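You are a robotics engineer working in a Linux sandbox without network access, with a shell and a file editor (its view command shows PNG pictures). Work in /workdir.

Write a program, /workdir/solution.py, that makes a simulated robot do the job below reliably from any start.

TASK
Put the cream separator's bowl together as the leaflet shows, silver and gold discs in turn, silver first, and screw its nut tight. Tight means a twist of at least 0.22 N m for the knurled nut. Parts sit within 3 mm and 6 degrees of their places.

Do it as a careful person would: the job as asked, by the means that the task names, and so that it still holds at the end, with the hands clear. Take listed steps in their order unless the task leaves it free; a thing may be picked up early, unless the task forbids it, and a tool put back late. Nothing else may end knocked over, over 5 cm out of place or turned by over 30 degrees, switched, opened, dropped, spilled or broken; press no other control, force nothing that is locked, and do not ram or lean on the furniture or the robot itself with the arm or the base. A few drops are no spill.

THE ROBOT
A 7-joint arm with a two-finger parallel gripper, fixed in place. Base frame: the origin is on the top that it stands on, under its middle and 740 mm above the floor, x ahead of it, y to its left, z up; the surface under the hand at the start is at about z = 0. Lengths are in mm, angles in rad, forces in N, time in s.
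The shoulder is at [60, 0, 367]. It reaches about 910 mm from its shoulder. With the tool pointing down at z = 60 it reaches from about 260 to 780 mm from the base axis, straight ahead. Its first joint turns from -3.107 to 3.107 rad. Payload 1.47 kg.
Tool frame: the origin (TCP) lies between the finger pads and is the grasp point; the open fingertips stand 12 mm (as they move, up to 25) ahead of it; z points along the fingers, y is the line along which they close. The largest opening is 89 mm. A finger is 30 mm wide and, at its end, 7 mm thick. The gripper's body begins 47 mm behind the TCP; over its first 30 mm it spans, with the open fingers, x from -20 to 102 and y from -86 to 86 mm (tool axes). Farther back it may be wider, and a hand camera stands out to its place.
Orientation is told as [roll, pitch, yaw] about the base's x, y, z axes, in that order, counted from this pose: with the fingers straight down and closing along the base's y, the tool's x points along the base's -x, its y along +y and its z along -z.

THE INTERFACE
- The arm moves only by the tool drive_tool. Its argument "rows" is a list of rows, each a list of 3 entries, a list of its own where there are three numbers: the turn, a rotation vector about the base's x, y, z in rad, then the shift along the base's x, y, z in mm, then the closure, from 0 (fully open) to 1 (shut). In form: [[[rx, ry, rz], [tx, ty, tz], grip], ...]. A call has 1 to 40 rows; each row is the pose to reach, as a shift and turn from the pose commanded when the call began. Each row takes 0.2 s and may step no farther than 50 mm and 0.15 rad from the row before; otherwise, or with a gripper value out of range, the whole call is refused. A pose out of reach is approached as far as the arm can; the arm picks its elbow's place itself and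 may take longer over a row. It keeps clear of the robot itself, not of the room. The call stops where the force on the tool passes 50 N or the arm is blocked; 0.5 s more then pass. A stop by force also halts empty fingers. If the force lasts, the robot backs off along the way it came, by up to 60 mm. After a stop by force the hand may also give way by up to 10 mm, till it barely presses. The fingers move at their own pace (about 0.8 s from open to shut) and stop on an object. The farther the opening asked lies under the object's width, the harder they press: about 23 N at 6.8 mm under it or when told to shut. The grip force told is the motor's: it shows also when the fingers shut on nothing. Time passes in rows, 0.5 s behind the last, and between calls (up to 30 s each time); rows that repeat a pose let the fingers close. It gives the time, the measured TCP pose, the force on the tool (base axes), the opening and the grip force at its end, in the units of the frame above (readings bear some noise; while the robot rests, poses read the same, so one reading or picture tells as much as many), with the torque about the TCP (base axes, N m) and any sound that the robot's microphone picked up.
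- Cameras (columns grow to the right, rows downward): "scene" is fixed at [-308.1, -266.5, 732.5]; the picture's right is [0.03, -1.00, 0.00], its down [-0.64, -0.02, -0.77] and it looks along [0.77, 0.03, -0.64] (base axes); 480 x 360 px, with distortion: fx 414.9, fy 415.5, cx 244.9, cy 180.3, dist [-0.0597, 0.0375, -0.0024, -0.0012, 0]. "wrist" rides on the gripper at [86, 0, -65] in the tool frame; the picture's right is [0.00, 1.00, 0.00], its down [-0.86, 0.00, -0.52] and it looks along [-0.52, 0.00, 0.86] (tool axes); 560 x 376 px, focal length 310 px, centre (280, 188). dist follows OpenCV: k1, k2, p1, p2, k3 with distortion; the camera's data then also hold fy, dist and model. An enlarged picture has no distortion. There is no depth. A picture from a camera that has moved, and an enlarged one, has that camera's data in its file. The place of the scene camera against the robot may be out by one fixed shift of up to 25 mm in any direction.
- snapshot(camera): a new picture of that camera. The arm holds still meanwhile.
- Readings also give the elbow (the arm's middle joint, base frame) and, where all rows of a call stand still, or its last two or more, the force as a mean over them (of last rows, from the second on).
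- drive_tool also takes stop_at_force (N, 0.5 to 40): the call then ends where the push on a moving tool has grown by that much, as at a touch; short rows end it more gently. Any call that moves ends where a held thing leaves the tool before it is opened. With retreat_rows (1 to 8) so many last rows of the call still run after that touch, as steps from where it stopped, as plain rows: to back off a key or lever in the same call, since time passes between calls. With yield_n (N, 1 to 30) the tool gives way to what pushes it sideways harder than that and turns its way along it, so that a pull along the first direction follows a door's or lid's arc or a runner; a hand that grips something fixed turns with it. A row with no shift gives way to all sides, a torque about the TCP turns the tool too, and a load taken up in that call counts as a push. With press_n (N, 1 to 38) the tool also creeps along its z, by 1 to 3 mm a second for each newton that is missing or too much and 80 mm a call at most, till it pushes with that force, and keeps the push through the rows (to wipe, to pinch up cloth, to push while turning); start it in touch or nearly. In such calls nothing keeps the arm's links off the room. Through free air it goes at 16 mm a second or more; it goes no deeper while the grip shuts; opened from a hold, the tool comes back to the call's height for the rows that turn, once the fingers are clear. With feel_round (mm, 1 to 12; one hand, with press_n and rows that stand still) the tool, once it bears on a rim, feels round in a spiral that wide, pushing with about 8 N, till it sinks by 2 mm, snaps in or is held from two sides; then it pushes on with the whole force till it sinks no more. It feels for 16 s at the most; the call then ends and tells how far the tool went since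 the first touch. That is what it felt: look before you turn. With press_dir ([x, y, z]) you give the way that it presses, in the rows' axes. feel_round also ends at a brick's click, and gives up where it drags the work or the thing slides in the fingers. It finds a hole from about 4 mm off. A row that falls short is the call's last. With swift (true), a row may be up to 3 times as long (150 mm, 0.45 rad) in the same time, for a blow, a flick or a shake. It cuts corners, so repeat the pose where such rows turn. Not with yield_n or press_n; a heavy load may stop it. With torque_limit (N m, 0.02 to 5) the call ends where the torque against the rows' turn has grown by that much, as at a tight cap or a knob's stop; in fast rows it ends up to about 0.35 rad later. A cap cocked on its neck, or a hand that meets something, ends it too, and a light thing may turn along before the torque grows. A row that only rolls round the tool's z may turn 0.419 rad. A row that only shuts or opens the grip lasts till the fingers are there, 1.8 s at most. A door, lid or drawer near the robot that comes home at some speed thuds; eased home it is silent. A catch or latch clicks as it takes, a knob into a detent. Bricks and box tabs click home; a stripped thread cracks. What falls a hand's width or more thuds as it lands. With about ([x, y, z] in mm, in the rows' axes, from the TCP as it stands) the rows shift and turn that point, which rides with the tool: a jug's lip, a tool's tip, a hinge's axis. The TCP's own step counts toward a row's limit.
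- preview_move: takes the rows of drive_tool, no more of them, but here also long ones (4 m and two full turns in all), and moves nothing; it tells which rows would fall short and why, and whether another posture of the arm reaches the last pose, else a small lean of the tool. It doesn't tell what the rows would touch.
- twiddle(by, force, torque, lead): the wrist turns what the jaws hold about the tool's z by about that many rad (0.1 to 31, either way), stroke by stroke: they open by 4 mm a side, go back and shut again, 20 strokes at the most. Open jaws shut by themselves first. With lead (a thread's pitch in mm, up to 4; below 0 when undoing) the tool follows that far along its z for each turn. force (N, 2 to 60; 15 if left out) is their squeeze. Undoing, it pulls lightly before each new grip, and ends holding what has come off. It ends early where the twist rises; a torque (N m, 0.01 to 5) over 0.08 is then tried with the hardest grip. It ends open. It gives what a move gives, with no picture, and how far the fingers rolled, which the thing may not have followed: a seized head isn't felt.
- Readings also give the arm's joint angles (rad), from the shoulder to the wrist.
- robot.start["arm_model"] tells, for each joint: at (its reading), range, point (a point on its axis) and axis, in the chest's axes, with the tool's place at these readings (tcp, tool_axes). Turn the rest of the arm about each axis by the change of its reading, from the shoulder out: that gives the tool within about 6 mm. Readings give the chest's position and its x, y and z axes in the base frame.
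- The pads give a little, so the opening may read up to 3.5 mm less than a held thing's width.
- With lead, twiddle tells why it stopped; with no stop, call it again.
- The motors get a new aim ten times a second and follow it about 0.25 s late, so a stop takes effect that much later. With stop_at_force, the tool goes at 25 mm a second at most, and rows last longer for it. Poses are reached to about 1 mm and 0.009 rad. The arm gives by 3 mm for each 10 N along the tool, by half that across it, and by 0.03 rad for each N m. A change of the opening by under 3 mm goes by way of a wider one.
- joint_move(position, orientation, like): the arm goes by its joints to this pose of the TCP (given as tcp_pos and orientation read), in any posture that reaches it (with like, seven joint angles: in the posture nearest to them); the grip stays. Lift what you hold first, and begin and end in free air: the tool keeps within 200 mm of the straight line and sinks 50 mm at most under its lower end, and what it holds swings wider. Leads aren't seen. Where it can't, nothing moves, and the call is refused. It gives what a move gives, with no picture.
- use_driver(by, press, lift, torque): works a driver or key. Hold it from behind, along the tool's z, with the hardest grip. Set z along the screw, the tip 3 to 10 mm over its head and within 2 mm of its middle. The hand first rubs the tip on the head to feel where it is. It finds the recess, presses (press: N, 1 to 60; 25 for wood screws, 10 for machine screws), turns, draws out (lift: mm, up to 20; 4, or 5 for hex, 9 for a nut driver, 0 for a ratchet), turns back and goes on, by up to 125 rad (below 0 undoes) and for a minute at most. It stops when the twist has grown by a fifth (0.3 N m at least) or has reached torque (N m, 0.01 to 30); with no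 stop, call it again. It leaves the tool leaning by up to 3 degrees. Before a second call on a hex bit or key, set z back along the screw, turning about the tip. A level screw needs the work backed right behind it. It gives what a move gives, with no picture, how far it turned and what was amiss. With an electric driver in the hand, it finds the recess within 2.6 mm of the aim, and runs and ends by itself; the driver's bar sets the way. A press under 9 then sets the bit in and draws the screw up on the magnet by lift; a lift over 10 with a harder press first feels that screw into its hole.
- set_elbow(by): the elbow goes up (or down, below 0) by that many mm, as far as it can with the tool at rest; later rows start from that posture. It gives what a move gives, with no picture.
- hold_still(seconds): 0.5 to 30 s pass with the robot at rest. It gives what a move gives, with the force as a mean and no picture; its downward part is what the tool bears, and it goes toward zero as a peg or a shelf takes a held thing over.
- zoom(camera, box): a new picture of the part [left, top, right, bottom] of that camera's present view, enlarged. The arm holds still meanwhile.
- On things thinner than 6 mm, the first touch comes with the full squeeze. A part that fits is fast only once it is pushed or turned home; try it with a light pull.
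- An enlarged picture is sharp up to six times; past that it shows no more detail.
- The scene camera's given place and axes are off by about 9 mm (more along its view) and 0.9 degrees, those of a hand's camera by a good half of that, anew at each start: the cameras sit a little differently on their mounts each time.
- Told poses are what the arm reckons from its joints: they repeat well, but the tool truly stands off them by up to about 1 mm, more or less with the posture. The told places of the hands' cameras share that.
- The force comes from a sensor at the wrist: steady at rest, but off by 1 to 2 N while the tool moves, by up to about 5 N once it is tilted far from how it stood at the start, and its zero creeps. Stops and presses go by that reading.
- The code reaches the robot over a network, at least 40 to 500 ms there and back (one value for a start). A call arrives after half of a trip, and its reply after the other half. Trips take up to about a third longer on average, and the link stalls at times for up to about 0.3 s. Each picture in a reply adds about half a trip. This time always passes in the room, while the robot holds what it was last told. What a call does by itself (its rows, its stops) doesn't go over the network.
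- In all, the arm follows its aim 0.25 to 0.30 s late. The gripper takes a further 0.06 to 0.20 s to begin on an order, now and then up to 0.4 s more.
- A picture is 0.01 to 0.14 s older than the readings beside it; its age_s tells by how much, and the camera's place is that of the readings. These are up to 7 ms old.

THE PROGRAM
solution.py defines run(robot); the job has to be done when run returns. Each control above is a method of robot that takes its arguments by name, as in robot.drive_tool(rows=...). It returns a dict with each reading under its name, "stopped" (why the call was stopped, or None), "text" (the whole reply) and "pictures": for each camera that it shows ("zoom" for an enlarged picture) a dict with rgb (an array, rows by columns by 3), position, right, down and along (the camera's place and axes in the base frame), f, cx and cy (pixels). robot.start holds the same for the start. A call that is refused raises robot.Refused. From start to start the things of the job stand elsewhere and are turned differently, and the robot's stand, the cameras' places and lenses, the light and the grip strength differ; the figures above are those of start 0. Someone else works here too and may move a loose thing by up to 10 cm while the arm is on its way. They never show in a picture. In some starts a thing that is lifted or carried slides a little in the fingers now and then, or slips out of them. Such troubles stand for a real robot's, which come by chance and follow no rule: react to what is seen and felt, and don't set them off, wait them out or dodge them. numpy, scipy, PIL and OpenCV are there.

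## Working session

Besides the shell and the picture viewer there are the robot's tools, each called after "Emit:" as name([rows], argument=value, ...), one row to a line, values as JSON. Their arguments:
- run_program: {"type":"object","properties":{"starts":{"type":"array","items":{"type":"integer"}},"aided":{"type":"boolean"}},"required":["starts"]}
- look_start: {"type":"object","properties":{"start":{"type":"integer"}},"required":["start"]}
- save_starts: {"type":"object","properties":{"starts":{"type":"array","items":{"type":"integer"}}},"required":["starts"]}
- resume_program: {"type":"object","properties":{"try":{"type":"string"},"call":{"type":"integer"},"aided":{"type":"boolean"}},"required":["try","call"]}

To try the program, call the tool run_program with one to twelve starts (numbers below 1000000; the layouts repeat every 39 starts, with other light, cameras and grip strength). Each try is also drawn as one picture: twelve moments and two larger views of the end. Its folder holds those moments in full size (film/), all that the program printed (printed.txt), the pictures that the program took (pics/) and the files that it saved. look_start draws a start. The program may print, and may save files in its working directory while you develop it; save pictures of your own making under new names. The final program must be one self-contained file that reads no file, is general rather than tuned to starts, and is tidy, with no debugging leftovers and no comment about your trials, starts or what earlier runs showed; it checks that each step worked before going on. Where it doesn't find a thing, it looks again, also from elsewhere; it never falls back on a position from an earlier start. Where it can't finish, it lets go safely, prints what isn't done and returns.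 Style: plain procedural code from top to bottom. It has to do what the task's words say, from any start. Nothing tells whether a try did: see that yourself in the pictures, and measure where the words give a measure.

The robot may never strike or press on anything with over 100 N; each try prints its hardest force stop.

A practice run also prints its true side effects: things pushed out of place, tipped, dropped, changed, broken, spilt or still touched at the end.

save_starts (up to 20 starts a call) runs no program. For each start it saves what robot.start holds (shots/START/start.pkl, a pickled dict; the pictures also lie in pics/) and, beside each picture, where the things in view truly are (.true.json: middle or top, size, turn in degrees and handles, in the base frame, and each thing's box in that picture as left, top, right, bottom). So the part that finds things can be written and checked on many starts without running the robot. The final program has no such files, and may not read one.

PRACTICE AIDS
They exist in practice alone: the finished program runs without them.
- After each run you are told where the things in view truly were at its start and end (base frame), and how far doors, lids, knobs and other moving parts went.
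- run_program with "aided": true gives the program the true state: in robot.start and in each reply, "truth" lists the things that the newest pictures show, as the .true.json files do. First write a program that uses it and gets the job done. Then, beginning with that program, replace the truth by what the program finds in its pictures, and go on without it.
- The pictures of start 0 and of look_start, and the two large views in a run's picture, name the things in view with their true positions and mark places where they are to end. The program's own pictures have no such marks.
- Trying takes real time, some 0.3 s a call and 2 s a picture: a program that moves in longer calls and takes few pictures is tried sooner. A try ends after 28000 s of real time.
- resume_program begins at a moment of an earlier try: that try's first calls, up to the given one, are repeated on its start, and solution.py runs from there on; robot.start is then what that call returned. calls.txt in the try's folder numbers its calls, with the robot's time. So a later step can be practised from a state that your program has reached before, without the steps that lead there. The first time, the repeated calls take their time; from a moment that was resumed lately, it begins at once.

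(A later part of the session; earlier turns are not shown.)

Emit:
run_program(starts=[45,120,121,122,123,124,125,126,127,128])

```text
start 45: the program ran to its end; ended at 788 s after 330 calls; force stops 0; side effects: none; picture: runs/023_start45/film.png
truly, at the start (base frame, mm): silver disc middle [415.0, 40.0, 32.0], turned -47.0 degrees; gold disc middle [323.0, 14.0, 32.0], turned -47.0 degrees; silver disc middle [385.0, -51.0, 32.0], turned -47.0 degrees; gold disc middle [446.0, 131.0, 32.0], turned -47.0 degrees; silver disc middle [570.0, 0.0, 32.0], turned -47.0 degrees; gold disc middle [354.0, 105.0, 32.0], turned -47.0 degrees; silver disc middle [446.0, -116.0, 32.0], turned -47.0 degrees; gold disc middle [477.0, -25.0, 32.0], turned -47.0 degrees; silver disc middle [539.0, -91.0, 32.0], turned -47.0 degrees; gold disc middle [508.0, 66.0, 32.0], turned -47.0 degrees; sealing ring middle [718.0, -88.0, 14.0], turned -45.0 degrees; distributor middle [772.0, -254.0, 31.0], turned -142.0 degrees; necked disc middle [712.0, -384.0, 17.0], turned 117.0 degrees; bowl hood middle [635.0, -167.0, 41.0], turned -60.0 degrees; knurled nut middle [317.0, -289.0, 7.0], turned 55.0 degrees; drying board middle [446.0, 7.0, 22.0], turned -47.0 degrees
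truly, at the end (base frame, mm): sealing ring middle [587.0, -276.0, 35.0], turned -77.0 degrees; bowl hood middle [587.0, -275.0, 77.0], turned -71.0 degrees; knurled nut middle [587.0, -276.0, 125.0], turned 85.0 degrees; ring rest middle [718.0, -88.0, 6.0], turned -45.0 degrees; drying board middle [446.0, 7.0, 22.0], turned -47.0 degrees; separator leaflet middle [756.0, 91.0, 133.0], turned -45.0 degrees
[328] The bowl is together and its nut is tight.

start 120: the program ran to its end; ended at 583 s after 302 calls; force stops 0; side effects: none; picture: runs/023_start120/film.png
truly, at the start (base frame, mm): silver disc middle [211.0, 666.0, 32.0], turned -111.0 degrees; gold disc middle [148.0, 739.0, 32.0], turned -111.0 degrees; silver disc middle [115.0, 655.0, 32.0], turned -111.0 degrees; gold disc middle [306.0, 677.0, 32.0], turned -111.0 degrees; silver disc middle [241.0, 509.0, 32.0], turned -111.0 degrees; gold disc middle [243.0, 750.0, 32.0], turned -111.0 degrees; silver disc middle [82.0, 571.0, 32.0], turned -111.0 degrees; gold disc middle [178.0, 582.0, 32.0], turned -111.0 degrees; silver disc middle [145.0, 498.0, 32.0], turned -111.0 degrees; gold disc middle [273.0, 593.0, 32.0], turned -111.0 degrees; sealing ring middle [433.0, 370.0, 14.0], turned -92.0 degrees; distributor middle [433.0, 199.0, 31.0], turned 50.0 degrees; necked disc middle [232.0, 175.0, 17.0], turned 87.0 degrees; bowl hood middle [309.0, 349.0, 41.0], turned -50.0 degrees; knurled nut middle [437.0, 275.0, 7.0], turned -2.0 degrees; drying board middle [194.0, 624.0, 22.0], turned -111.0 degrees
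truly, at the end (base frame, mm): sealing ring middle [220.0, 339.0, 35.0], turned -48.0 degrees; bowl hood middle [221.0, 340.0, 77.0], turned -50.0 degrees; knurled nut middle [220.0, 340.0, 125.0], turned 24.0 degrees; ring rest middle [432.0, 370.0, 6.0], turned -92.0 degrees; drying board middle [194.0, 624.0, 22.0], turned -111.0 degrees; separator leaflet middle [602.0, 465.0, 133.0], turned -90.0 degrees
[300] The bowl is together and its nut is tight.

start 121: the program ran to its end; ended at 657 s after 301 calls; force stops 0; side effects: none; picture: runs/023_start121/film.png
truly, at the start (base frame, mm): silver disc middle [565.0, 336.0, 32.0], turned -125.0 degrees; gold disc middle [520.0, 421.0, 32.0], turned -125.0 degrees; silver disc middle [469.0, 347.0, 32.0], turned -125.0 degrees; gold disc middle [660.0, 325.0, 32.0], turned -125.0 degrees; silver disc middle [558.0, 177.0, 32.0], turned -125.0 degrees; gold disc middle [616.0, 410.0, 32.0], turned -125.0 degrees; silver disc middle [418.0, 273.0, 32.0], turned -125.0 degrees; gold disc middle [514.0, 262.0, 32.0], turned -125.0 degrees; silver disc middle [462.0, 188.0, 32.0], turned -125.0 degrees; gold disc middle [609.0, 251.0, 32.0], turned -125.0 degrees; sealing ring middle [519.0, -37.0, 14.0], turned -137.0 degrees; distributor middle [286.0, -22.0, 31.0], turned -78.0 degrees; necked disc middle [400.0, -192.0, 17.0], turned 59.0 degrees; bowl hood middle [444.0, 44.0, 41.0], turned -157.0 degrees; knurled nut middle [629.0, 57.0, 7.0], turned -169.0 degrees
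truly, at the end (base frame, mm): sealing ring middle [325.0, 85.0, 35.0], turned -86.0 degrees; bowl hood middle [326.0, 85.0, 77.0], turned -165.0 degrees; knurled nut middle [325.0, 85.0, 125.0], turned -156.0 degrees; ring rest middle [518.0, -36.0, 6.0], turned -137.0 degrees; drying board middle [539.0, 299.0, 22.0], turned -125.0 degrees; separator leaflet middle [692.0, -84.0, 133.0], turned -135.0 degrees
[299] The bowl is together and its nut is tight.

start 122: the program ran to its end; ended at 741 s after 300 calls; force stops 0; side effects: none; picture: runs/023_start122/film.png
truly, at the start (base frame, mm): silver disc middle [420.0, -61.0, 32.0], turned -50.0 degrees; gold disc middle [326.0, -82.0, 32.0], turned -50.0 degrees; silver disc middle [385.0, -150.0, 32.0], turned -50.0 degrees; gold disc middle [456.0, 28.0, 32.0], turned -50.0 degrees; silver disc middle [573.0, -109.0, 32.0], turned -50.0 degrees; gold disc middle [362.0, 8.0, 32.0], turned -50.0 degrees; silver disc middle [443.0, -219.0, 32.0], turned -50.0 degrees; gold disc middle [479.0, -130.0, 32.0], turned -50.0 degrees; silver disc middle [537.0, -198.0, 32.0], turned -50.0 degrees; gold disc middle [514.0, -40.0, 32.0], turned -50.0 degrees; sealing ring middle [747.0, -110.0, 14.0], turned -44.0 degrees; distributor middle [825.0, -329.0, 31.0], turned 127.0 degrees; necked disc middle [701.0, -363.0, 17.0], turned -57.0 degrees; bowl hood middle [682.0, -197.0, 41.0], turned -49.0 degrees; knurled nut middle [670.0, -22.0, 7.0], turned 60.0 degrees; drying board middle [450.0, -95.0, 22.0], turned -50.0 degrees
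truly, at the end (base frame, mm): sealing ring middle [622.0, -311.0, 35.0], turned -81.0 degrees; bowl hood middle [622.0, -312.0, 77.0], turned -39.0 degrees; knurled nut middle [622.0, -311.0, 125.0], turned 50.0 degrees; drying board middle [450.0, -95.0, 22.0], turned -50.0 degrees; ring rest middle [746.0, -110.0, 6.0], turned -44.0 degrees; separator leaflet middle [786.0, 75.0, 133.0], turned -45.0 degrees
[298] The bowl is together and its nut is tight.

start 123: the program ran to its end; ended at 1066 s after 523 calls; force stops 1, the hardest at 50 N; side effects: none; picture: runs/023_start123/film.png
truly, at the start (base frame, mm): silver disc middle [415.0, 40.0, 32.0], turned -47.0 degrees; gold disc middle [323.0, 14.0, 32.0], turned -47.0 degrees; silver disc middle [385.0, -51.0, 32.0], turned -47.0 degrees; gold disc middle [446.0, 131.0, 32.0], turned -47.0 degrees; silver disc middle [570.0, 0.0, 32.0], turned -47.0 degrees; gold disc middle [354.0, 105.0, 32.0], turned -47.0 degrees; silver disc middle [446.0, -116.0, 32.0], turned -47.0 degrees; gold disc middle [477.0, -25.0, 32.0], turned -47.0 degrees; silver disc middle [539.0, -91.0, 32.0], turned -47.0 degrees; gold disc middle [508.0, 66.0, 32.0], turned -47.0 degrees; sealing ring middle [718.0, -88.0, 14.0], turned -45.0 degrees; distributor middle [772.0, -254.0, 31.0], turned -142.0 degrees; necked disc middle [712.0, -384.0, 17.0], turned 117.0 degrees; bowl hood middle [635.0, -167.0, 41.0], turned -60.0 degrees; knurled nut middle [317.0, -289.0, 7.0], turned 55.0 degrees; drying board middle [446.0, 7.0, 22.0], turned -47.0 degrees
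truly, at the end (base frame, mm): silver disc middle [472.0, -504.0, 8.0], turned 10.0 degrees; gold disc middle [587.0, -275.0, 69.0], turned -48.0 degrees; silver disc middle [587.0, -275.0, 73.0], turned -27.0 degrees; gold disc middle [587.0, -276.0, 76.0], turned -84.0 degrees; silver disc middle [587.0, -275.0, 66.0], turned -64.0 degrees; gold disc middle [354.0, 105.0, 32.0], turned -47.0 degrees; silver disc middle [587.0, -276.0, 59.0], turned -37.0 degrees; gold disc middle [587.0, -275.0, 56.0], turned -60.0 degrees; silver disc middle [587.0, -276.0, 52.0], turned -63.0 degrees; gold disc middle [587.0, -276.0, 62.0], turned -73.0 degrees; sealing ring middle [587.0, -276.0, 35.0], turned -77.0 degrees; distributor middle [587.0, -276.0, 72.0], turned 173.0 degrees; necked disc middle [712.0, -384.0, 17.0], turned 117.0 degrees; bowl hood middle [635.0, -167.0, 41.0], turned -60.0 degrees; knurled nut middle [317.0, -289.0, 7.0], turned 55.0 degrees
[522] Stopped: the silver disc could not be put on. Not put on: silver disc, gold disc, necked disc, hood, nut.

start 124: the program ran to its end; ended at 610 s after 300 calls; force stops 0; side effects: none; picture: runs/023_start124/film.png
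truly, at the start (base frame, mm): silver disc middle [728.0, 112.0, 32.0], turned -169.0 degrees; gold disc middle [756.0, 204.0, 32.0], turned -169.0 degrees; silver disc middle [667.0, 187.0, 32.0], turned -169.0 degrees; gold disc middle [788.0, 37.0, 32.0], turned -169.0 degrees; silver disc middle [611.0, 3.0, 32.0], turned -169.0 degrees; gold disc middle [816.0, 129.0, 32.0], turned -169.0 degrees; silver disc middle [579.0, 170.0, 32.0], turned -169.0 degrees; gold disc middle [639.0, 95.0, 32.0], turned -169.0 degrees; silver disc middle [551.0, 78.0, 32.0], turned -169.0 degrees; gold disc middle [699.0, 20.0, 32.0], turned -169.0 degrees; sealing ring middle [399.0, -74.0, 14.0], turned -177.0 degrees; distributor middle [233.0, -93.0, 31.0], turned 96.0 degrees; necked disc middle [231.0, 96.0, 17.0], turned 140.0 degrees; bowl hood middle [361.0, 35.0, 41.0], turned 179.0 degrees; knurled nut middle [637.0, -93.0, 7.0], turned 96.0 degrees; ring rest middle [399.0, -74.0, 6.0], turned -177.0 degrees
truly, at the end (base frame, mm): sealing ring middle [390.0, 130.0, 35.0], turned -97.0 degrees; bowl hood middle [389.0, 131.0, 77.0], turned -147.0 degrees; knurled nut middle [390.0, 130.0, 125.0], turned 130.0 degrees; ring rest middle [399.0, -74.0, 6.0], turned -176.0 degrees; drying board middle [683.0, 103.0, 22.0], turned -169.0 degrees; separator leaflet middle [503.0, -254.0, 133.0], turned -179.0 degrees
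[298] The bowl is together and its nut is tight.

start 125: the program ran to its end; ended at 1191 s after 575 calls; force stops 0; side effects: none; picture: runs/023_start125/film.png
truly, at the start (base frame, mm): silver disc middle [319.0, -51.0, 32.0], turned -48.0 degrees; gold disc middle [225.0, -73.0, 32.0], turned -48.0 degrees; silver disc middle [285.0, -141.0, 32.0], turned -48.0 degrees; gold disc middle [352.0, 39.0, 32.0], turned -48.0 degrees; silver disc middle [472.0, -95.0, 32.0], turned -48.0 degrees; gold disc middle [259.0, 17.0, 32.0], turned -48.0 degrees; silver disc middle [345.0, -208.0, 32.0], turned -48.0 degrees; gold disc middle [378.0, -118.0, 32.0], turned -48.0 degrees; silver disc middle [438.0, -185.0, 32.0], turned -48.0 degrees; gold disc middle [412.0, -28.0, 32.0], turned -48.0 degrees; sealing ring middle [733.0, -114.0, 14.0], turned -52.0 degrees; distributor middle [711.0, -396.0, 31.0], turned -72.0 degrees; necked disc middle [839.0, -200.0, 17.0], turned -103.0 degrees; bowl hood middle [654.0, -194.0, 41.0], turned -154.0 degrees; knurled nut middle [584.0, -35.0, 7.0], turned -79.0 degrees; drying board middle [348.0, -84.0, 22.0], turned -48.0 degrees
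truly, at the end (base frame, mm): sealing ring middle [588.0, -276.0, 35.0], turned -89.0 degrees; bowl hood middle [587.0, -276.0, 77.0], turned -164.0 degrees; knurled nut middle [587.0, -276.0, 125.0], turned -132.0 degrees; ring rest middle [733.0, -113.0, 6.0], turned -52.0 degrees; drying board middle [348.0, -84.0, 22.0], turned -48.0 degrees; separator leaflet middle [732.0, 118.0, 133.0], turned -45.0 degrees
[573] The bowl is together and its nut is tight.

start 126: the program ran to its end; ended at 670 s after 310 calls; force stops 0; side effects: none; picture: runs/023_start126/film.png
truly, at the start (base frame, mm): silver disc middle [286.0, 73.0, 32.0], turned -38.0 degrees; gold disc middle [199.0, 33.0, 32.0], turned -38.0 degrees; silver disc middle [270.0, -22.0, 32.0], turned -38.0 degrees; gold disc middle [303.0, 167.0, 32.0], turned -38.0 degrees; silver disc middle [445.0, 57.0, 32.0], turned -38.0 degrees; gold disc middle [215.0, 128.0, 32.0], turned -38.0 degrees; silver disc middle [341.0, -77.0, 32.0], turned -38.0 degrees; gold disc middle [358.0, 17.0, 32.0], turned -38.0 degrees; silver disc middle [429.0, -38.0, 32.0], turned -38.0 degrees; gold disc middle [374.0, 112.0, 32.0], turned -38.0 degrees; sealing ring middle [647.0, -18.0, 14.0], turned -45.0 degrees; distributor middle [704.0, -92.0, 31.0], turned -44.0 degrees; necked disc middle [787.0, -250.0, 17.0], turned 156.0 degrees; bowl hood middle [599.0, -125.0, 41.0], turned -44.0 degrees; knurled nut middle [669.0, -274.0, 7.0], turned 13.0 degrees; separator leaflet middle [685.0, 162.0, 133.0], turned -45.0 degrees
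truly, at the end (base frame, mm): sealing ring middle [516.0, -205.0, 35.0], turned -69.0 degrees; bowl hood middle [516.0, -205.0, 77.0], turned -55.0 degrees; knurled nut middle [516.0, -205.0, 125.0], turned 26.0 degrees; ring rest middle [646.0, -17.0, 6.0], turned -45.0 degrees; drying board middle [322.0, 45.0, 22.0], turned -38.0 degrees; separator leaflet middle [685.0, 162.0, 133.0], turned -45.0 degrees
[308] The bowl is together and its nut is tight.

start 127: the program ran to its end; ended at 679 s after 302 calls; force stops 0; side effects: none; picture: runs/023_start127/film.png
truly, at the start (base frame, mm): silver disc middle [591.0, 294.0, 32.0], turned -129.0 degrees; gold disc middle [553.0, 382.0, 32.0], turned -129.0 degrees; silver disc middle [497.0, 311.0, 32.0], turned -129.0 degrees; gold disc middle [686.0, 276.0, 32.0], turned -129.0 degrees; silver disc middle [573.0, 135.0, 32.0], turned -129.0 degrees; gold disc middle [647.0, 364.0, 32.0], turned -129.0 degrees; silver disc middle [441.0, 241.0, 32.0], turned -129.0 degrees; gold disc middle [535.0, 223.0, 32.0], turned -129.0 degrees; silver disc middle [479.0, 153.0, 32.0], turned -129.0 degrees; gold disc middle [630.0, 205.0, 32.0], turned -129.0 degrees; sealing ring middle [513.0, -46.0, 14.0], turned -135.0 degrees; distributor middle [428.0, -101.0, 31.0], turned -138.0 degrees; necked disc middle [310.0, -205.0, 17.0], turned -110.0 degrees; bowl hood middle [431.0, 36.0, 41.0], turned -156.0 degrees; knurled nut middle [343.0, -43.0, 7.0], turned 2.0 degrees; drying board middle [563.0, 258.0, 22.0], turned -129.0 degrees
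truly, at the end (base frame, mm): sealing ring middle [325.0, 85.0, 35.0], turned -81.0 degrees; bowl hood middle [325.0, 85.0, 77.0], turned -153.0 degrees; knurled nut middle [325.0, 85.0, 125.0], turned 162.0 degrees; ring rest middle [512.0, -45.0, 6.0], turned -135.0 degrees; drying board middle [563.0, 258.0, 22.0], turned -129.0 degrees; separator leaflet middle [692.0, -84.0, 133.0], turned -135.0 degrees
[300] The bowl is together and its nut is tight.

start 128: the program ran to its end; ended at 1418 s after 670 calls; force stops 0; side effects: none; picture: runs/023_start128/film.png
truly, at the start (base frame, mm): silver disc middle [242.0, 669.0, 32.0], turned -99.0 degrees; gold disc middle [165.0, 727.0, 32.0], turned -99.0 degrees; silver disc middle [150.0, 638.0, 32.0], turned -99.0 degrees; gold disc middle [333.0, 700.0, 32.0], turned -99.0 degrees; silver disc middle [304.0, 522.0, 32.0], turned -99.0 degrees; gold disc middle [256.0, 758.0, 32.0], turned -99.0 degrees; silver disc middle [136.0, 549.0, 32.0], turned -99.0 degrees; gold disc middle [227.0, 580.0, 32.0], turned -99.0 degrees; silver disc middle [212.0, 491.0, 32.0], turned -99.0 degrees; gold disc middle [318.0, 611.0, 32.0], turned -99.0 degrees; sealing ring middle [445.0, 380.0, 14.0], turned -90.0 degrees; distributor middle [444.0, 259.0, 31.0], turned -89.0 degrees; necked disc middle [369.0, 152.0, 17.0], turned -65.0 degrees; bowl hood middle [326.0, 309.0, 41.0], turned 20.0 degrees; knurled nut middle [446.0, 536.0, 7.0], turned 42.0 degrees; drying board middle [234.0, 624.0, 22.0], turned -99.0 degrees
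truly, at the end (base frame, mm): silver disc middle [220.0, 340.0, 66.0], turned -81.0 degrees; gold disc middle [165.0, 727.0, 32.0], turned -99.0 degrees; silver disc middle [220.0, 340.0, 63.0], turned -94.0 degrees; gold disc middle [333.0, 700.0, 32.0], turned -99.0 degrees; silver disc middle [220.0, 340.0, 56.0], turned -92.0 degrees; gold disc middle [256.0, 758.0, 32.0], turned -99.0 degrees; silver disc middle [220.0, 340.0, 59.0], turned -109.0 degrees; gold disc middle [227.0, 580.0, 32.0], turned -99.0 degrees; silver disc middle [219.0, 340.0, 52.0], turned -97.0 degrees; gold disc middle [318.0, 611.0, 32.0], turned -99.0 degrees; sealing ring middle [220.0, 340.0, 35.0], turned -52.0 degrees; distributor middle [220.0, 340.0, 72.0], turned -59.0 degrees; necked disc middle [369.0, 152.0, 17.0], turned -65.0 degrees; bowl hood middle [326.0, 309.0, 41.0], turned 20.0 degrees; knurled nut middle [446.0, 536.0, 7.0], turned 42.0 degrees; ring rest middle [445.0, 380.0, 6.0], turned -90.0 degrees
[669] Stopped: the silver disc was not found. Not put on: silver disc, gold disc, silver disc, gold disc, silver disc, gold disc, silver disc, gold disc, silver disc, gold disc, necked disc, hood, nut.
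```

```bash
cd /workdir && cat src/15_tumbled.py src/20_arm.py
```

```text
# ---------------------------------------------------------------- finding a part that has tumbled

def height_of(kind):
    return max(SHAPES[kind].body[-1][1], 4.0)


def radius_of(kind):
    return max(radius for radius, _ in SHAPES[kind].body)


def reach_of(kind):
    return np.hypot(radius_of(kind), height_of(kind) / 2)


def middle_of(part):
    return part.foot + height_of(part.kind) / 2 * part.axis


def surface_of(part):
    """Points round the corners of the part's profile."""
    return part.foot + np.vstack([circle(*corner, 24) for corner in SHAPES[part.kind].body]) @ frame_of(part.axis).T


def coloured(view, colour):
    """Where the picture has this colour."""
    return has_colour(chroma(cv2.GaussianBlur(view.rgb, (0, 0), 1)) - view.tint, colour) & (view.clear > 0)


def covered(view, blocks):
    """Where the picture shows any of these convex sets of points."""
    mask = np.zeros(view.clear.shape, np.uint8)
    for block in blocks:
        block = block[(block - view.position) @ view.axes[2] > 20]
        if len(block):
            cv2.fillConvexPoly(mask, cv2.convexHull(project(view, block).round().astype(np.int32)), 1)
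    return mask > 0


def edge_field(view, colour, place, cell, half):
    """The directions of the edges near this colour, as doubled angles, on a coarse square round a place."""
    step = cell * view.f[0] / ((place - view.position) @ view.axes[2])
    level = cv2.GaussianBlur(view.soft, (0, 0), 0.3 * step)
    gx, gy = (cv2.Sobel(level, cv2.CV_32F, i, 1 - i, scale=0.125 * step) for i in (1, 0))
    xx, yy, xy = (gx * gx).sum(-1), (gy * gy).sum(-1), (gx * gy).sum(-1)
    near = cv2.GaussianBlur(coloured(view, colour).astype(np.float32), (0, 0), 2 * step)
    field = np.dstack([xx - yy, 2 * xy]) * (np.clip(0.3 + 4 * near, 0, 1) * view.clear / (xx + yy + 0.05 ** 2))[..., None]
    corner = project(view, place) - half * step
    grid = corner + step * np.dstack(np.meshgrid(*[np.arange(2 * half + 1)] * 2))
    return sample(cv2.GaussianBlur(field, (0, 0), 0.9 * step), grid), corner, step


def pose_guesses(views, kind, place, known):
    """The likeliest poses of a part near a place, whichever way it lies."""
    size = int(reach_of(kind) / 1.2) + 2
    fields = [edge_field(view, SHAPES[kind].colour, place, 1.5, size + 42) for view in views]
    steps = np.arange(-44, 44.1, 2)
    middles = (place + np.stack(np.meshgrid(steps, steps, steps[8:-4]), -1)).reshape(-1, len(steps), 3)
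    taken = sum(np.linalg.norm(middles - middle_of(other), axis=-1) < 4.5 for other in known)
    lookups = [(project(view, middles) - corner) / step - size for view, (_, corner, step) in zip(views, fields)]
    ups = 1 - np.arange(0.5, 400) / 200
    rounds = np.arange(400) * np.pi * (3 - 5 ** 0.5)
    guesses = []
    for axis in np.c_[np.sqrt(1 - ups ** 2)[:, None] * np.c_[np.cos(rounds), np.sin(rounds)], ups]:
        part = Record(kind=kind, foot=place - height_of(kind) / 2 * axis, axis=axis, tumbled=True)
        score = -1.0 * (middles[..., 2] < place[2] - surface_of(part)[:, 2].min() - 4) - taken
        for view, (field, _, step), lookup in zip(views, fields, lookups):
            points, tangents, _, _ = outline(view, part)
            along = project(view, points + tangents) - project(view, points)
            columns, rows = np.clip(((project(view, points) - project(view, place)) / step).round() + size, 0, 2 * size).T
            template = np.zeros((2 * size + 1, 2 * size + 1, 2), np.float32)
            angles = 2 * np.arctan2(along[:, 0], -along[:, 1])
            template[rows.astype(int), columns.astype(int)] = np.c_[np.cos(angles), np.sin(angles)]
            fit = cv2.matchTemplate(field, template, cv2.TM_CCORR) / (template.any(-1).sum() + 30)
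            score += sample(fit, lookup) / len(views)
        part.foot, part.score = part.foot + middles.reshape(-1, 3)[score.argmax()] - place, score.max()
        guesses.append(part)
    distinct = []
    for part in sorted(guesses, key=lambda part: -part.score):
        if all(part.axis @ other.axis < 0.96 or np.linalg.norm(part.foot - other.foot) > 12 for other in distinct):
            distinct.append(part)
    return distinct[:12]


def turn_over(part):
    """Take the part's other face for its foot."""
    part.foot, part.axis = part.foot + height_of(part.kind) * part.axis, -part.axis


def settled(part, last_axis):
    """Take a part that is all but upright or on the bench as being so, and a two-faced one as facing as it did."""
    if part.kind in TWO_FACED and part.axis @ last_axis < 0:
        turn_over(part)
    if abs(part.axis[2]) > 0.997:
        part.axis = np.sign(part.axis[2]) * UP
    lowest, rests = surface_of(part)[:, 2].min(), SHAPES[part.kind].rests
    if part.axis[2] == 1 and abs(lowest - rests - 1) < 4:
        part.foot[2], part.tumbled = rests, False
    elif lowest < 4.5:
        part.foot[2] -= lowest
    return part


def sunk_in(part, boxes):
    """How deep the part would be in the bench or in one of these obstacles."""
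    points = surface_of(part)
    return -min(points[:, 2].min(), corner_gap(beside(points, boxes), points[:, 2:] - boxes[:, 6]).min())


def can_lie_so(job, part):
    """Whether the part would rest on something, without being sunk in the bench or a fixed thing."""
    return sunk_in(part, obstacles(job, job.parts)) < 5.5 and sunk_in(part, obstacles(job)) > -10


def tumbled_in(job, views, kind, place):
    """The part of this kind that the pictures show near a place, unless it is a known one; or None."""
    others = round_about(job, place)
    known = [other for other in others if other.kind == kind]
    fits = [fit_part(views, guess, (20, 20, 20, 0.5), (5, 3, 2, 1.5), others)
            for guess in pose_guesses(views, kind, place, known)]
    fits = [part for part in fits if part.shown > 0.3 and can_lie_so(job, part) and shows_colour(views, part, others)
            and all(np.linalg.norm(middle_of(part) - middle_of(other)) > 5 for other in known)]
    return max(fits, key=lambda part: part.support, default=None)


# ---------------------------------------------------------------- the arm

def wrapped(angle):
    return (angle + np.pi) % (2 * np.pi) - np.pi


def heading_of(point):
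    return np.arctan2(point[..., 1] - SHOULDER[1], point[..., 0] - SHOULDER[0])


def hand_axes(azimuth, tilt):
    """The tool's axes with the camera toward this azimuth, and the wrist leaning away from it by tilt."""
    return turn(np.multiply.outer(azimuth - np.pi, UP)) @ turn([0, tilt, 0]) @ FINGERS_DOWN


def finger_tip(width):
    """How far the fingertips stand ahead of the TCP at this opening."""
    return np.interp(width, [0, 20, 34, 45, 60, 75, 89], [23.6, 24.4, 23.8, 22.8, 20.4, 16.6, 11.5])


def arm_model(start):
    model, chest = start["arm_model"], np.array(start["chest position"])
    return Record(at=np.array(model["at"]), range=np.array(model["range"]), points=model["point"] + chest,
                  axes=unit(np.array(model["axis"])), tcp=model["tcp"] + chest,
                  tool=Rotation.from_matrix(np.transpose(model["tool_axes"])).as_matrix())


def arm_frames(arm, angles):
    """Joint points, joint axes, TCPs and tool axes for rows of joint angles."""
    rotation, shift, points, axes = np.tile(np.eye(3), (len(angles), 1, 1)), 0.0, [], []
    for point, axis, change in zip(arm.points, arm.axes, (angles - arm.at).T):
        points.append(rotation @ point + shift)
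        axes.append(rotation @ axis)
        rotation = rotation @ turn(np.outer(change, axis))
        shift = points[-1] - rotation @ point
    return np.stack(points, 1), np.stack(axes, 1), rotation @ arm.tcp + shift, rotation @ arm.tool


def solve_arm(arm, tcps, tools):
    """Elbow-up joint angles for rows of tool poses, and by how much each falls short."""
    heading = heading_of(tcps)
    lean = tools[:, 0, 2] * np.cos(heading) + tools[:, 1, 2] * np.sin(heading)
    angles = np.tile([0, 0.6, 0, 2.1, 0, 0.0, 0], (len(tcps), 1))
    angles[:, 0], angles[:, 5] = heading, 0.9 - lean
    angles[:, 6] = wrapped(heading - np.arctan2(tools[:, 1, 0], tools[:, 0, 0]))
    for step in range(50):
        points, axes, tcp, tool = arm_frames(arm, angles)
        miss = np.c_[(tcps - tcp) / 300, Rotation.from_matrix(tools @ tool.transpose(0, 2, 1)).as_rotvec()]
        slopes = np.concatenate([np.cross(axes, tcp[:, None] - points) / 300, axes], -1)
        beyond = angles - np.clip(angles, *(arm.range + [0.3, -0.3]).T)
        near_limit, swivel = 0.01 * (beyond != 0) * (step < 44), np.eye(7)[2] * 6e-4 * (step < 44)
        damping = (near_limit + swivel + 3e-4)[:, None] * np.eye(7)
        change = np.linalg.solve(slopes @ slopes.transpose(0, 2, 1) + damping, slopes @ miss[..., None]
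                                 - (near_limit * beyond + swivel * angles)[..., None])[..., 0]
        change /= np.maximum(np.abs(change).max(1, keepdims=True) / 0.3, 1)
        angles = np.clip(angles + change, *(arm.range + [0.04, -0.04]).T)
    return angles, 300 * np.linalg.norm(miss, axis=1)


def hand_balls(width):
    """Balls (x, y, z, radius in tool axes) that fill the hand at this opening; the pads come first."""
    tip, side = finger_tip(width), width / 2
    half = [(x, side + 3.5, tip - back, 4.5) for x in (-11, 0, 11) for back in (4.5, 17, 30)]
    half += [(0, side + 6, tip - 45, 14), (0, side + 19, tip - 60, 13), (0, side + 29, tip - 75, 14),
             (3, 26, -71, 25), (0, 20, -105, 34)]
    pairs = [(x, sign * y, z, radius) for x, y, z, radius in half for sign in (1, -1)]
    return np.array(pairs + [(3, 0, -70, 24), (-38, 0, -101, 25), (91, 0, -76, 26), (62, 0, -102, 15),
                             (0, 0, -150, 46), (0, 0, -200, 50)])


def boxes_of(part):
    """Round columns that cover a part."""
    radii, heights = np.array(SHAPES[part.kind].body).T
    levels = np.linspace(heights[0], heights[-1], 6 + 6 * (heights[-1] > 50))
    levels = np.unique(np.r_[heights[:-1], levels].round())
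    radii = np.interp(levels, heights, radii)
    middles = part.foot + np.outer(levels, part.axis)
    return np.c_[middles[:, :2], np.zeros((len(levels), 3)), radii, middles[:, 2] + 1 + radii * np.hypot(*part.axis[:2])]


def obstacles(job, skip=()):
    standing = [part for part in job.parts + job.bowl if not any(part is other for other in skip)]
    return np.vstack([job.fixtures + job.walls + job.rest] + [boxes_of(part) for part in standing])


def corner_gap(one, other):
    """The distance to a corner, from the distances to its two faces; below zero inside."""
    return np.hypot(np.maximum(one, 0), np.maximum(other, 0)) + np.minimum(np.maximum(one, other), 0)


def beside(points, boxes):
    """The level distance from each point to each box."""
    x, y = points[..., None, 0] - boxes[:, 0], points[..., None, 1] - boxes[:, 1]
    cos, sin = np.cos(boxes[:, 4]), np.sin(boxes[:, 4])
    return corner_gap(np.abs(x * cos + y * sin) - boxes[:, 2], np.abs(y * cos - x * sin) - boxes[:, 3]) - boxes[:, 5]


def beyond_area(job, points):
    return (points[..., :2] @ job.area[:, :2].T + job.area[:, 2]).max(-1)


def before_leaflet(job, points):
    return sample(job.leaflet, (points[..., :2] - WORKSPACE[0]) / CELL, cv2.BORDER_REPLICATE)


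def crowding(job, balls, radii, boxes, may_touch_bench=0):
    """For rows of balls, a cost for their nearness to things, and how deep they would go into one.

    The leaflet leans from its lower edge toward a wall. Over what lies beyond the known area a funnel is kept free.
    """
    height = balls[..., 2]
    near = (beside(balls.mean(1), boxes) < 260).any(0)
    things = corner_gap(beside(balls, boxes[near]), height[..., None] - boxes[near, 6])
    leaflet = 0.87 * (before_leaflet(job, balls) + 0.55 * np.minimum(height, 240))
    bench = height + 30 * (np.arange(len(radii)) < may_touch_bench)
    funnel = np.minimum(65 + 0.6 * height, 200) - beyond_area(job, balls)
    room = (np.dstack([funnel, leaflet, bench, things]) - radii[:, None]).min(1)
    depth = np.maximum(-room[:, 1:].min(1), 0)
    return np.linalg.norm(np.maximum(22 - room, 0) ** 2, axis=1) / 50 + 15 * (room.min(1) < 0) + 6 * depth, depth


def hand_crowding(job, tcps, tools, width, boxes):
    hand = hand_balls(width)
    return crowding(job, tcps[:, None] + hand[:, :3] @ tools.transpose(0, 2, 1), hand[:, 3], boxes, may_touch_bench=18)


def rate_arm(job, tcps, tools, boxes):
    """Joint angles for rows of tool poses and a cost for each: reach, the forearm's room, limits, easy postures."""
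    angles, short = solve_arm(job.arm, tcps, tools)
    points, share = arm_frames(job.arm, angles)[0], np.linspace(0, 1, 6)[:, None]
    forearm = points[:, None, 5] * (1 - share) + points[:, None, 3] * share
    margin = np.minimum(angles - job.arm.range[:, 0], job.arm.range[:, 1] - angles).min(1)
    cost = (UNREACHABLE * (short > 1) + short + crowding(job, forearm, np.full(6, 58), boxes)[0]
            + 20 * np.maximum(0.3 - margin, 0) + 6 * np.maximum(0.45 - angles[:, 5], 0)
            + 6 * np.maximum(0.9 - angles[:, 3], 0) + 6 * np.maximum(-0.5 - angles[:, 1], 0)
            + 2 * np.abs(angles[:, 2]) + 0.3 * np.abs(angles[:, 6]))
    return angles, cost


def rate_poses(job, tcps, tools, width, skip=()):
    """Joint angles and the whole cost for rows of tool poses."""
    boxes = obstacles(job, skip)
    angles, cost = rate_arm(job, tcps, tools, boxes)
    return angles, cost + hand_crowding(job, tcps, tools, width, boxes)[0]


def overhead(tcps, tools):
    """These TCPs, raised or lowered till the hand is just above everything."""
    hand = hand_balls(45)
    lowest = (tools[..., 2, :] @ hand[:, :3].T - hand[:, 3]).min(-1)
    return tcps * [1, 1, 0] + np.multiply.outer(TRAVEL_HEIGHT - lowest, UP)
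```

```bash
cd /workdir && cat src/30_move.py
```

```text
# ---------------------------------------------------------------- moving and looking

class Trouble(Exception):
    """A step that cannot be done."""


def order(job, control, **arguments):
    job.reading = getattr(job.robot, control)(**arguments)
    return job.reading


def told_pose(reading):
    """The TCP and the tool's axes, as the arm reckons them."""
    return np.array(reading["tcp_pos"]), Rotation.from_euler("xyz", reading["orientation"]).as_matrix() @ FINGERS_DOWN


def arm_error(job, reading):
    """The turn and the shift that take a told place to the true one, since the joints read a little wrong."""
    _, _, tcps, tools = arm_frames(job.arm, reading["joint angles"] + np.outer([0, 1], job.joint_errors))
    swing = tools[1] @ tools[0].T
    return swing, tcps[1] - swing @ tcps[0]


def pose_of(job, reading=None):
    """The true TCP and tool axes, now or at an earlier reading."""
    (swing, offset), (tcp, tool) = arm_error(job, reading or job.reading), told_pose(reading or job.reading)
    return swing @ tcp + offset, swing @ tool


def tcp_of(job):
    return pose_of(job)[0]


def swing_between(before, after):
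    return Rotation.from_matrix(after @ before.T).as_rotvec()


def drive(job, poses, step=40.0, **limits):
    """Go in straight lines through these (TCP, tool axes), step mm a row, and come to rest.

    Tells whether the hand got there.
    """
    true_swing, offset = arm_error(job, job.reading)
    poses = [((tcp - offset) @ true_swing, true_swing.T @ tool) for tcp, tool in poses]
    while poses:
        from_tcp, from_tool = told_pose(job.reading)
        path = [(from_tcp, from_tool)]
        for tcp, tool in poses:
            (last_tcp, last_tool), swing = path[-1], swing_between(path[-1][1], tool)
            count = int(max(np.linalg.norm(tcp - last_tcp) / step, np.linalg.norm(swing) / 0.13)) + 1
            path += [(last_tcp + share * (tcp - last_tcp), turn(share * swing) @ last_tool)
                     for share in np.arange(1, count + 1) / count]
        rows = [[swing_between(from_tool, tool).tolist(), (tcp - from_tcp).tolist(), 1 - job.opening / WIDEST]
                for tcp, tool in path[1:40]]
        rows = rows[:np.argmax([np.linalg.norm(row[0]) > 2.9 for row in rows] + [True])]
        reply = order(job, "drive_tool", rows=rows + rows[-1:], **limits)
        (tcp, tool), (aim_tcp, aim_tool) = told_pose(reply), path[len(rows)]
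        if reply["stopped"] or np.linalg.norm(aim_tcp - tcp) > 8 or np.linalg.norm(swing_between(tool, aim_tool)) > 0.1:
            return False
        poses = path[len(rows) + 1:]
    return True


def shift(job, by, step=40.0, **limits):
    """Move the hand by this much without turning it."""
    tcp, tool = pose_of(job)
    return drive(job, [(tcp + by, tool)], step, **limits)


def rise(job):
    """Go straight up till the hand is above everything."""
    missing = overhead(*pose_of(job))[2] - tcp_of(job)[2]
    if missing > 20:
        shift(job, missing * UP)


def set_fingers(job, opening):
    job.opening = float(opening)
    shift(job, np.zeros(3))


def arc_to(job, tcp, tool):
    """Go to this pose, keeping off the shoulder and turning about the vertical, so that a held part stays level."""
    from_tcp, from_tool = pose_of(job)
    headings = np.unwrap([heading_of(from_tcp), heading_of(tcp)])
    radii = [np.linalg.norm(end[:2] - SHOULDER) for end in (from_tcp, tcp)]
    azimuths = headings + wrapped([np.arctan2(end[1, 0], end[0, 0]) for end in (from_tool, tool)] - headings)
    spin = azimuths[1] - azimuths[0]
    rest = swing_between(from_tool, turn(-spin * UP) @ tool)
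    count = int(max(np.linalg.norm(tcp - from_tcp) / 36, (abs(spin) + np.linalg.norm(rest)) / 0.12)) + 1
    poses = []
    for share in np.arange(1, count + 1) / count:
        point = from_tcp + share * (tcp - from_tcp)
        outward = point[:2] - SHOULDER
        point[:2] = SHOULDER + unit(outward) * max(np.linalg.norm(outward), min(*radii, 330))
        poses.append((point, turn(share * spin * UP) @ turn(share * rest) @ from_tool))
    return drive(job, poses)


def swing_to(job, tcp, tool, angles):
    """Go by the joints, which also sets the arm's posture; or on an arc, if the arm finds no such way."""
    orientation = Rotation.from_matrix(tool @ FINGERS_DOWN).as_euler("xyz")
    try:
        reply = order(job, "joint_move", position=tcp.tolist(), orientation=orientation.tolist(), like=angles.tolist())
    except job.robot.Refused:
        return arc_to(job, tcp, tool)
    return not reply["stopped"]


def way_costs(job, starts, ends):
    """How crowded the hand gets at worst on each way by the joints from one posture to another."""
    _, _, tcps, tools = arm_frames(job.arm, np.linspace(starts, ends, 15).reshape(-1, 7))
    return hand_crowding(job, tcps, tools, WIDEST, obstacles(job))[0].reshape(15, -1).max(0)


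def way_to(job, here, angles):
    """The stops on the way to a posture, and the way's cost. One stop, drawn in or raised, leads round things."""
    _, _, (tcp,), (tool,) = arm_frames(job.arm, (here + angles)[None] / 2)
    outward = np.r_[unit(tcp[:2] - SHOULDER), 0]
    tcps = np.array([tcp + out * outward + up * UP for out in (-240, -160, -80, 0, 80) for up in (0, 70, 140)])
    stops, costs = rate_poses(job, tcps, np.tile(tool, (len(tcps), 1, 1)), WIDEST)
    costs += np.maximum(way_costs(job, here, stops), way_costs(job, stops, angles)) + effort(job, stops) + 3
    best, direct = np.argmin(costs), way_costs(job, here, angles)[0]
    if min(direct, costs[best]) > 12 or costs[best] < direct: print("   way", direct.round(1), costs[best].round(1), way_costs(job, here, here).round(1))  # DEBUG
    return ([(tcps[best], tool, stops[best])], costs[best]) if costs[best] < direct else ([], direct)


def travel(job, tcp, tool, angles):
    """Take the hand to a pose above everything, unless the way is too crowded. Tells whether it got there.

    If it meets something on the way, it goes back.
    """
    rise(job)
    start, here = pose_of(job), np.array(job.reading["joint angles"])
    stops, cost = way_to(job, here, angles)
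    if cost > way_costs(job, here, here)[0] + TOO_CROWDED:
        return False
    arrived = all(swing_to(job, *stop) for stop in stops + [(tcp, tool, angles)])
    if "force" in (job.reading["stopped"] or ""):
        swing_to(job, *start, here)
    return arrived


def eye_of(start):
    """The hand's camera in the tool's axes."""
    eye, (tcp, tool) = make_view(start["pictures"]["wrist"]), told_pose(start)
    eye.position, eye.axes = eye.told = (eye.position - tcp) @ tool, eye.axes @ tool
    return eye


def box_round(job, point, span):
    """The part of the hand camera's present view that shows span mm round a point."""
    eye, (tcp, tool) = job.eye, pose_of(job)
    point, size = (point - tcp) @ tool, np.array(eye.clear.shape[::-1])
    half = np.minimum(eye.f[0] * span / ((point - eye.position) @ eye.axes[2]) * size / size[1], size) / 2
    middle = np.clip(project(eye, point), half, size - half)
    return np.r_[middle - half, middle + half].tolist()


def mask_robot(job, view):
    """Mark the fingers and the robot's plate as being in a picture's way."""
    tcp, tool = pose_of(job, view.reading)
    tip, side = finger_tip(view.reading["grip_width"]), view.reading["grip_width"] / 2
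    pad = [(x, side + y, tip - z) for x in (-16, 16) for y in (-0.5, 9) for z in (-1, 50)]
    link = [(x, side + y, tip - z) for x in (-12, 12) for y, z in ((5, 15), (14, 15), (45, 70), (0, 70))]
    blocks = [tcp + (np.array(block) * [1, sign, 1]) @ tool.T for block in (pad, link) for sign in (1, -1)]
    plate = [(x, y, z) for x in np.linspace(*PLATE[:, 0], 12) for y in np.linspace(*PLATE[:, 1], 12) for z in (70, PLATE_TOP)]
    view.in_the_way = blocks + [np.array(plate)]
    view.clear[:] = ~covered(view, view.in_the_way)


def look(job, point=None, span=110):
    """A picture from the hand's camera, enlarged round a point if one is given."""
    if point is None:
        view = make_view(job.robot.snapshot(camera="wrist")["pictures"]["wrist"])
    else:
        view = make_view(job.robot.zoom(camera="wrist", box=box_round(job, point, span))["pictures"]["zoom"])
    view.reading = job.reading
    remount(view, job.mount, *arm_error(job, view.reading))
    mask_robot(job, view)
    view.tint = bench_tint(view) if job.tint is None else job.tint
    return view


def effort(job, angles):
    """A small cost for the way from the present posture."""
    return 0.25 * np.abs(angles - job.reading["joint angles"]).sum(1)


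def aim_camera(job, point, distance, tools, preference):
    """Turn the camera on a point from this far, with the best of these tool axes; preference is a cost for each.

    Tells whether it could.
    """
    tcps = point - tools @ (CAMERA + distance * SIGHT_LINE)
    angles, cost = rate_poses(job, tcps, tools, WIDEST)
    best = np.argmin(cost + preference + effort(job, angles))
    if cost[best] > 20: print("   aim", point.round(), cost[best].round(1))  # DEBUG
    return cost[best] < TOO_CROWDED and travel(job, tcps[best], tools[best], angles[best])


def look_down(job, place, height, side=None):
    """A picture from straight above a place, or from as near to it as the arm can go.

    side: the azimuth, counted from the arm's heading, that the camera should rather take.
    """
    too_far = max(beyond_area(job, place) - 90, 0)
    outward = place[:2] - too_far * unit(place[:2] - np.mean(job.places, axis=0) + 1e-6) - SHOULDER
    point = np.r_[SHOULDER + unit(outward) * np.clip(np.linalg.norm(outward), 240, 680), 0]
    preference = 0 if side is None else 6 * np.abs(wrapped(AZIMUTHS - side))
    aim_camera(job, point, height, hand_axes(heading_of(point) + AZIMUTHS, CAMERA_DOWN), preference)
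    return look(job)


def look_aslant(job, point, side, span):
    """An enlarged picture of span mm round a point, from about this side of the arm's heading; or None."""
    tools = np.vstack([hand_axes(heading_of(point) + AZIMUTHS, tilt) for tilt in (0.1, 0.5, 0.95)])
    wanted = unit(circle(0.47, 1, 1, heading_of(point) + side))
    aimed = aim_camera(job, point, 300, tools, 20 * np.linalg.norm(tools @ SIGHT_LINE + wanted, axis=1))
    return look(job, point, span) if aimed else None
```

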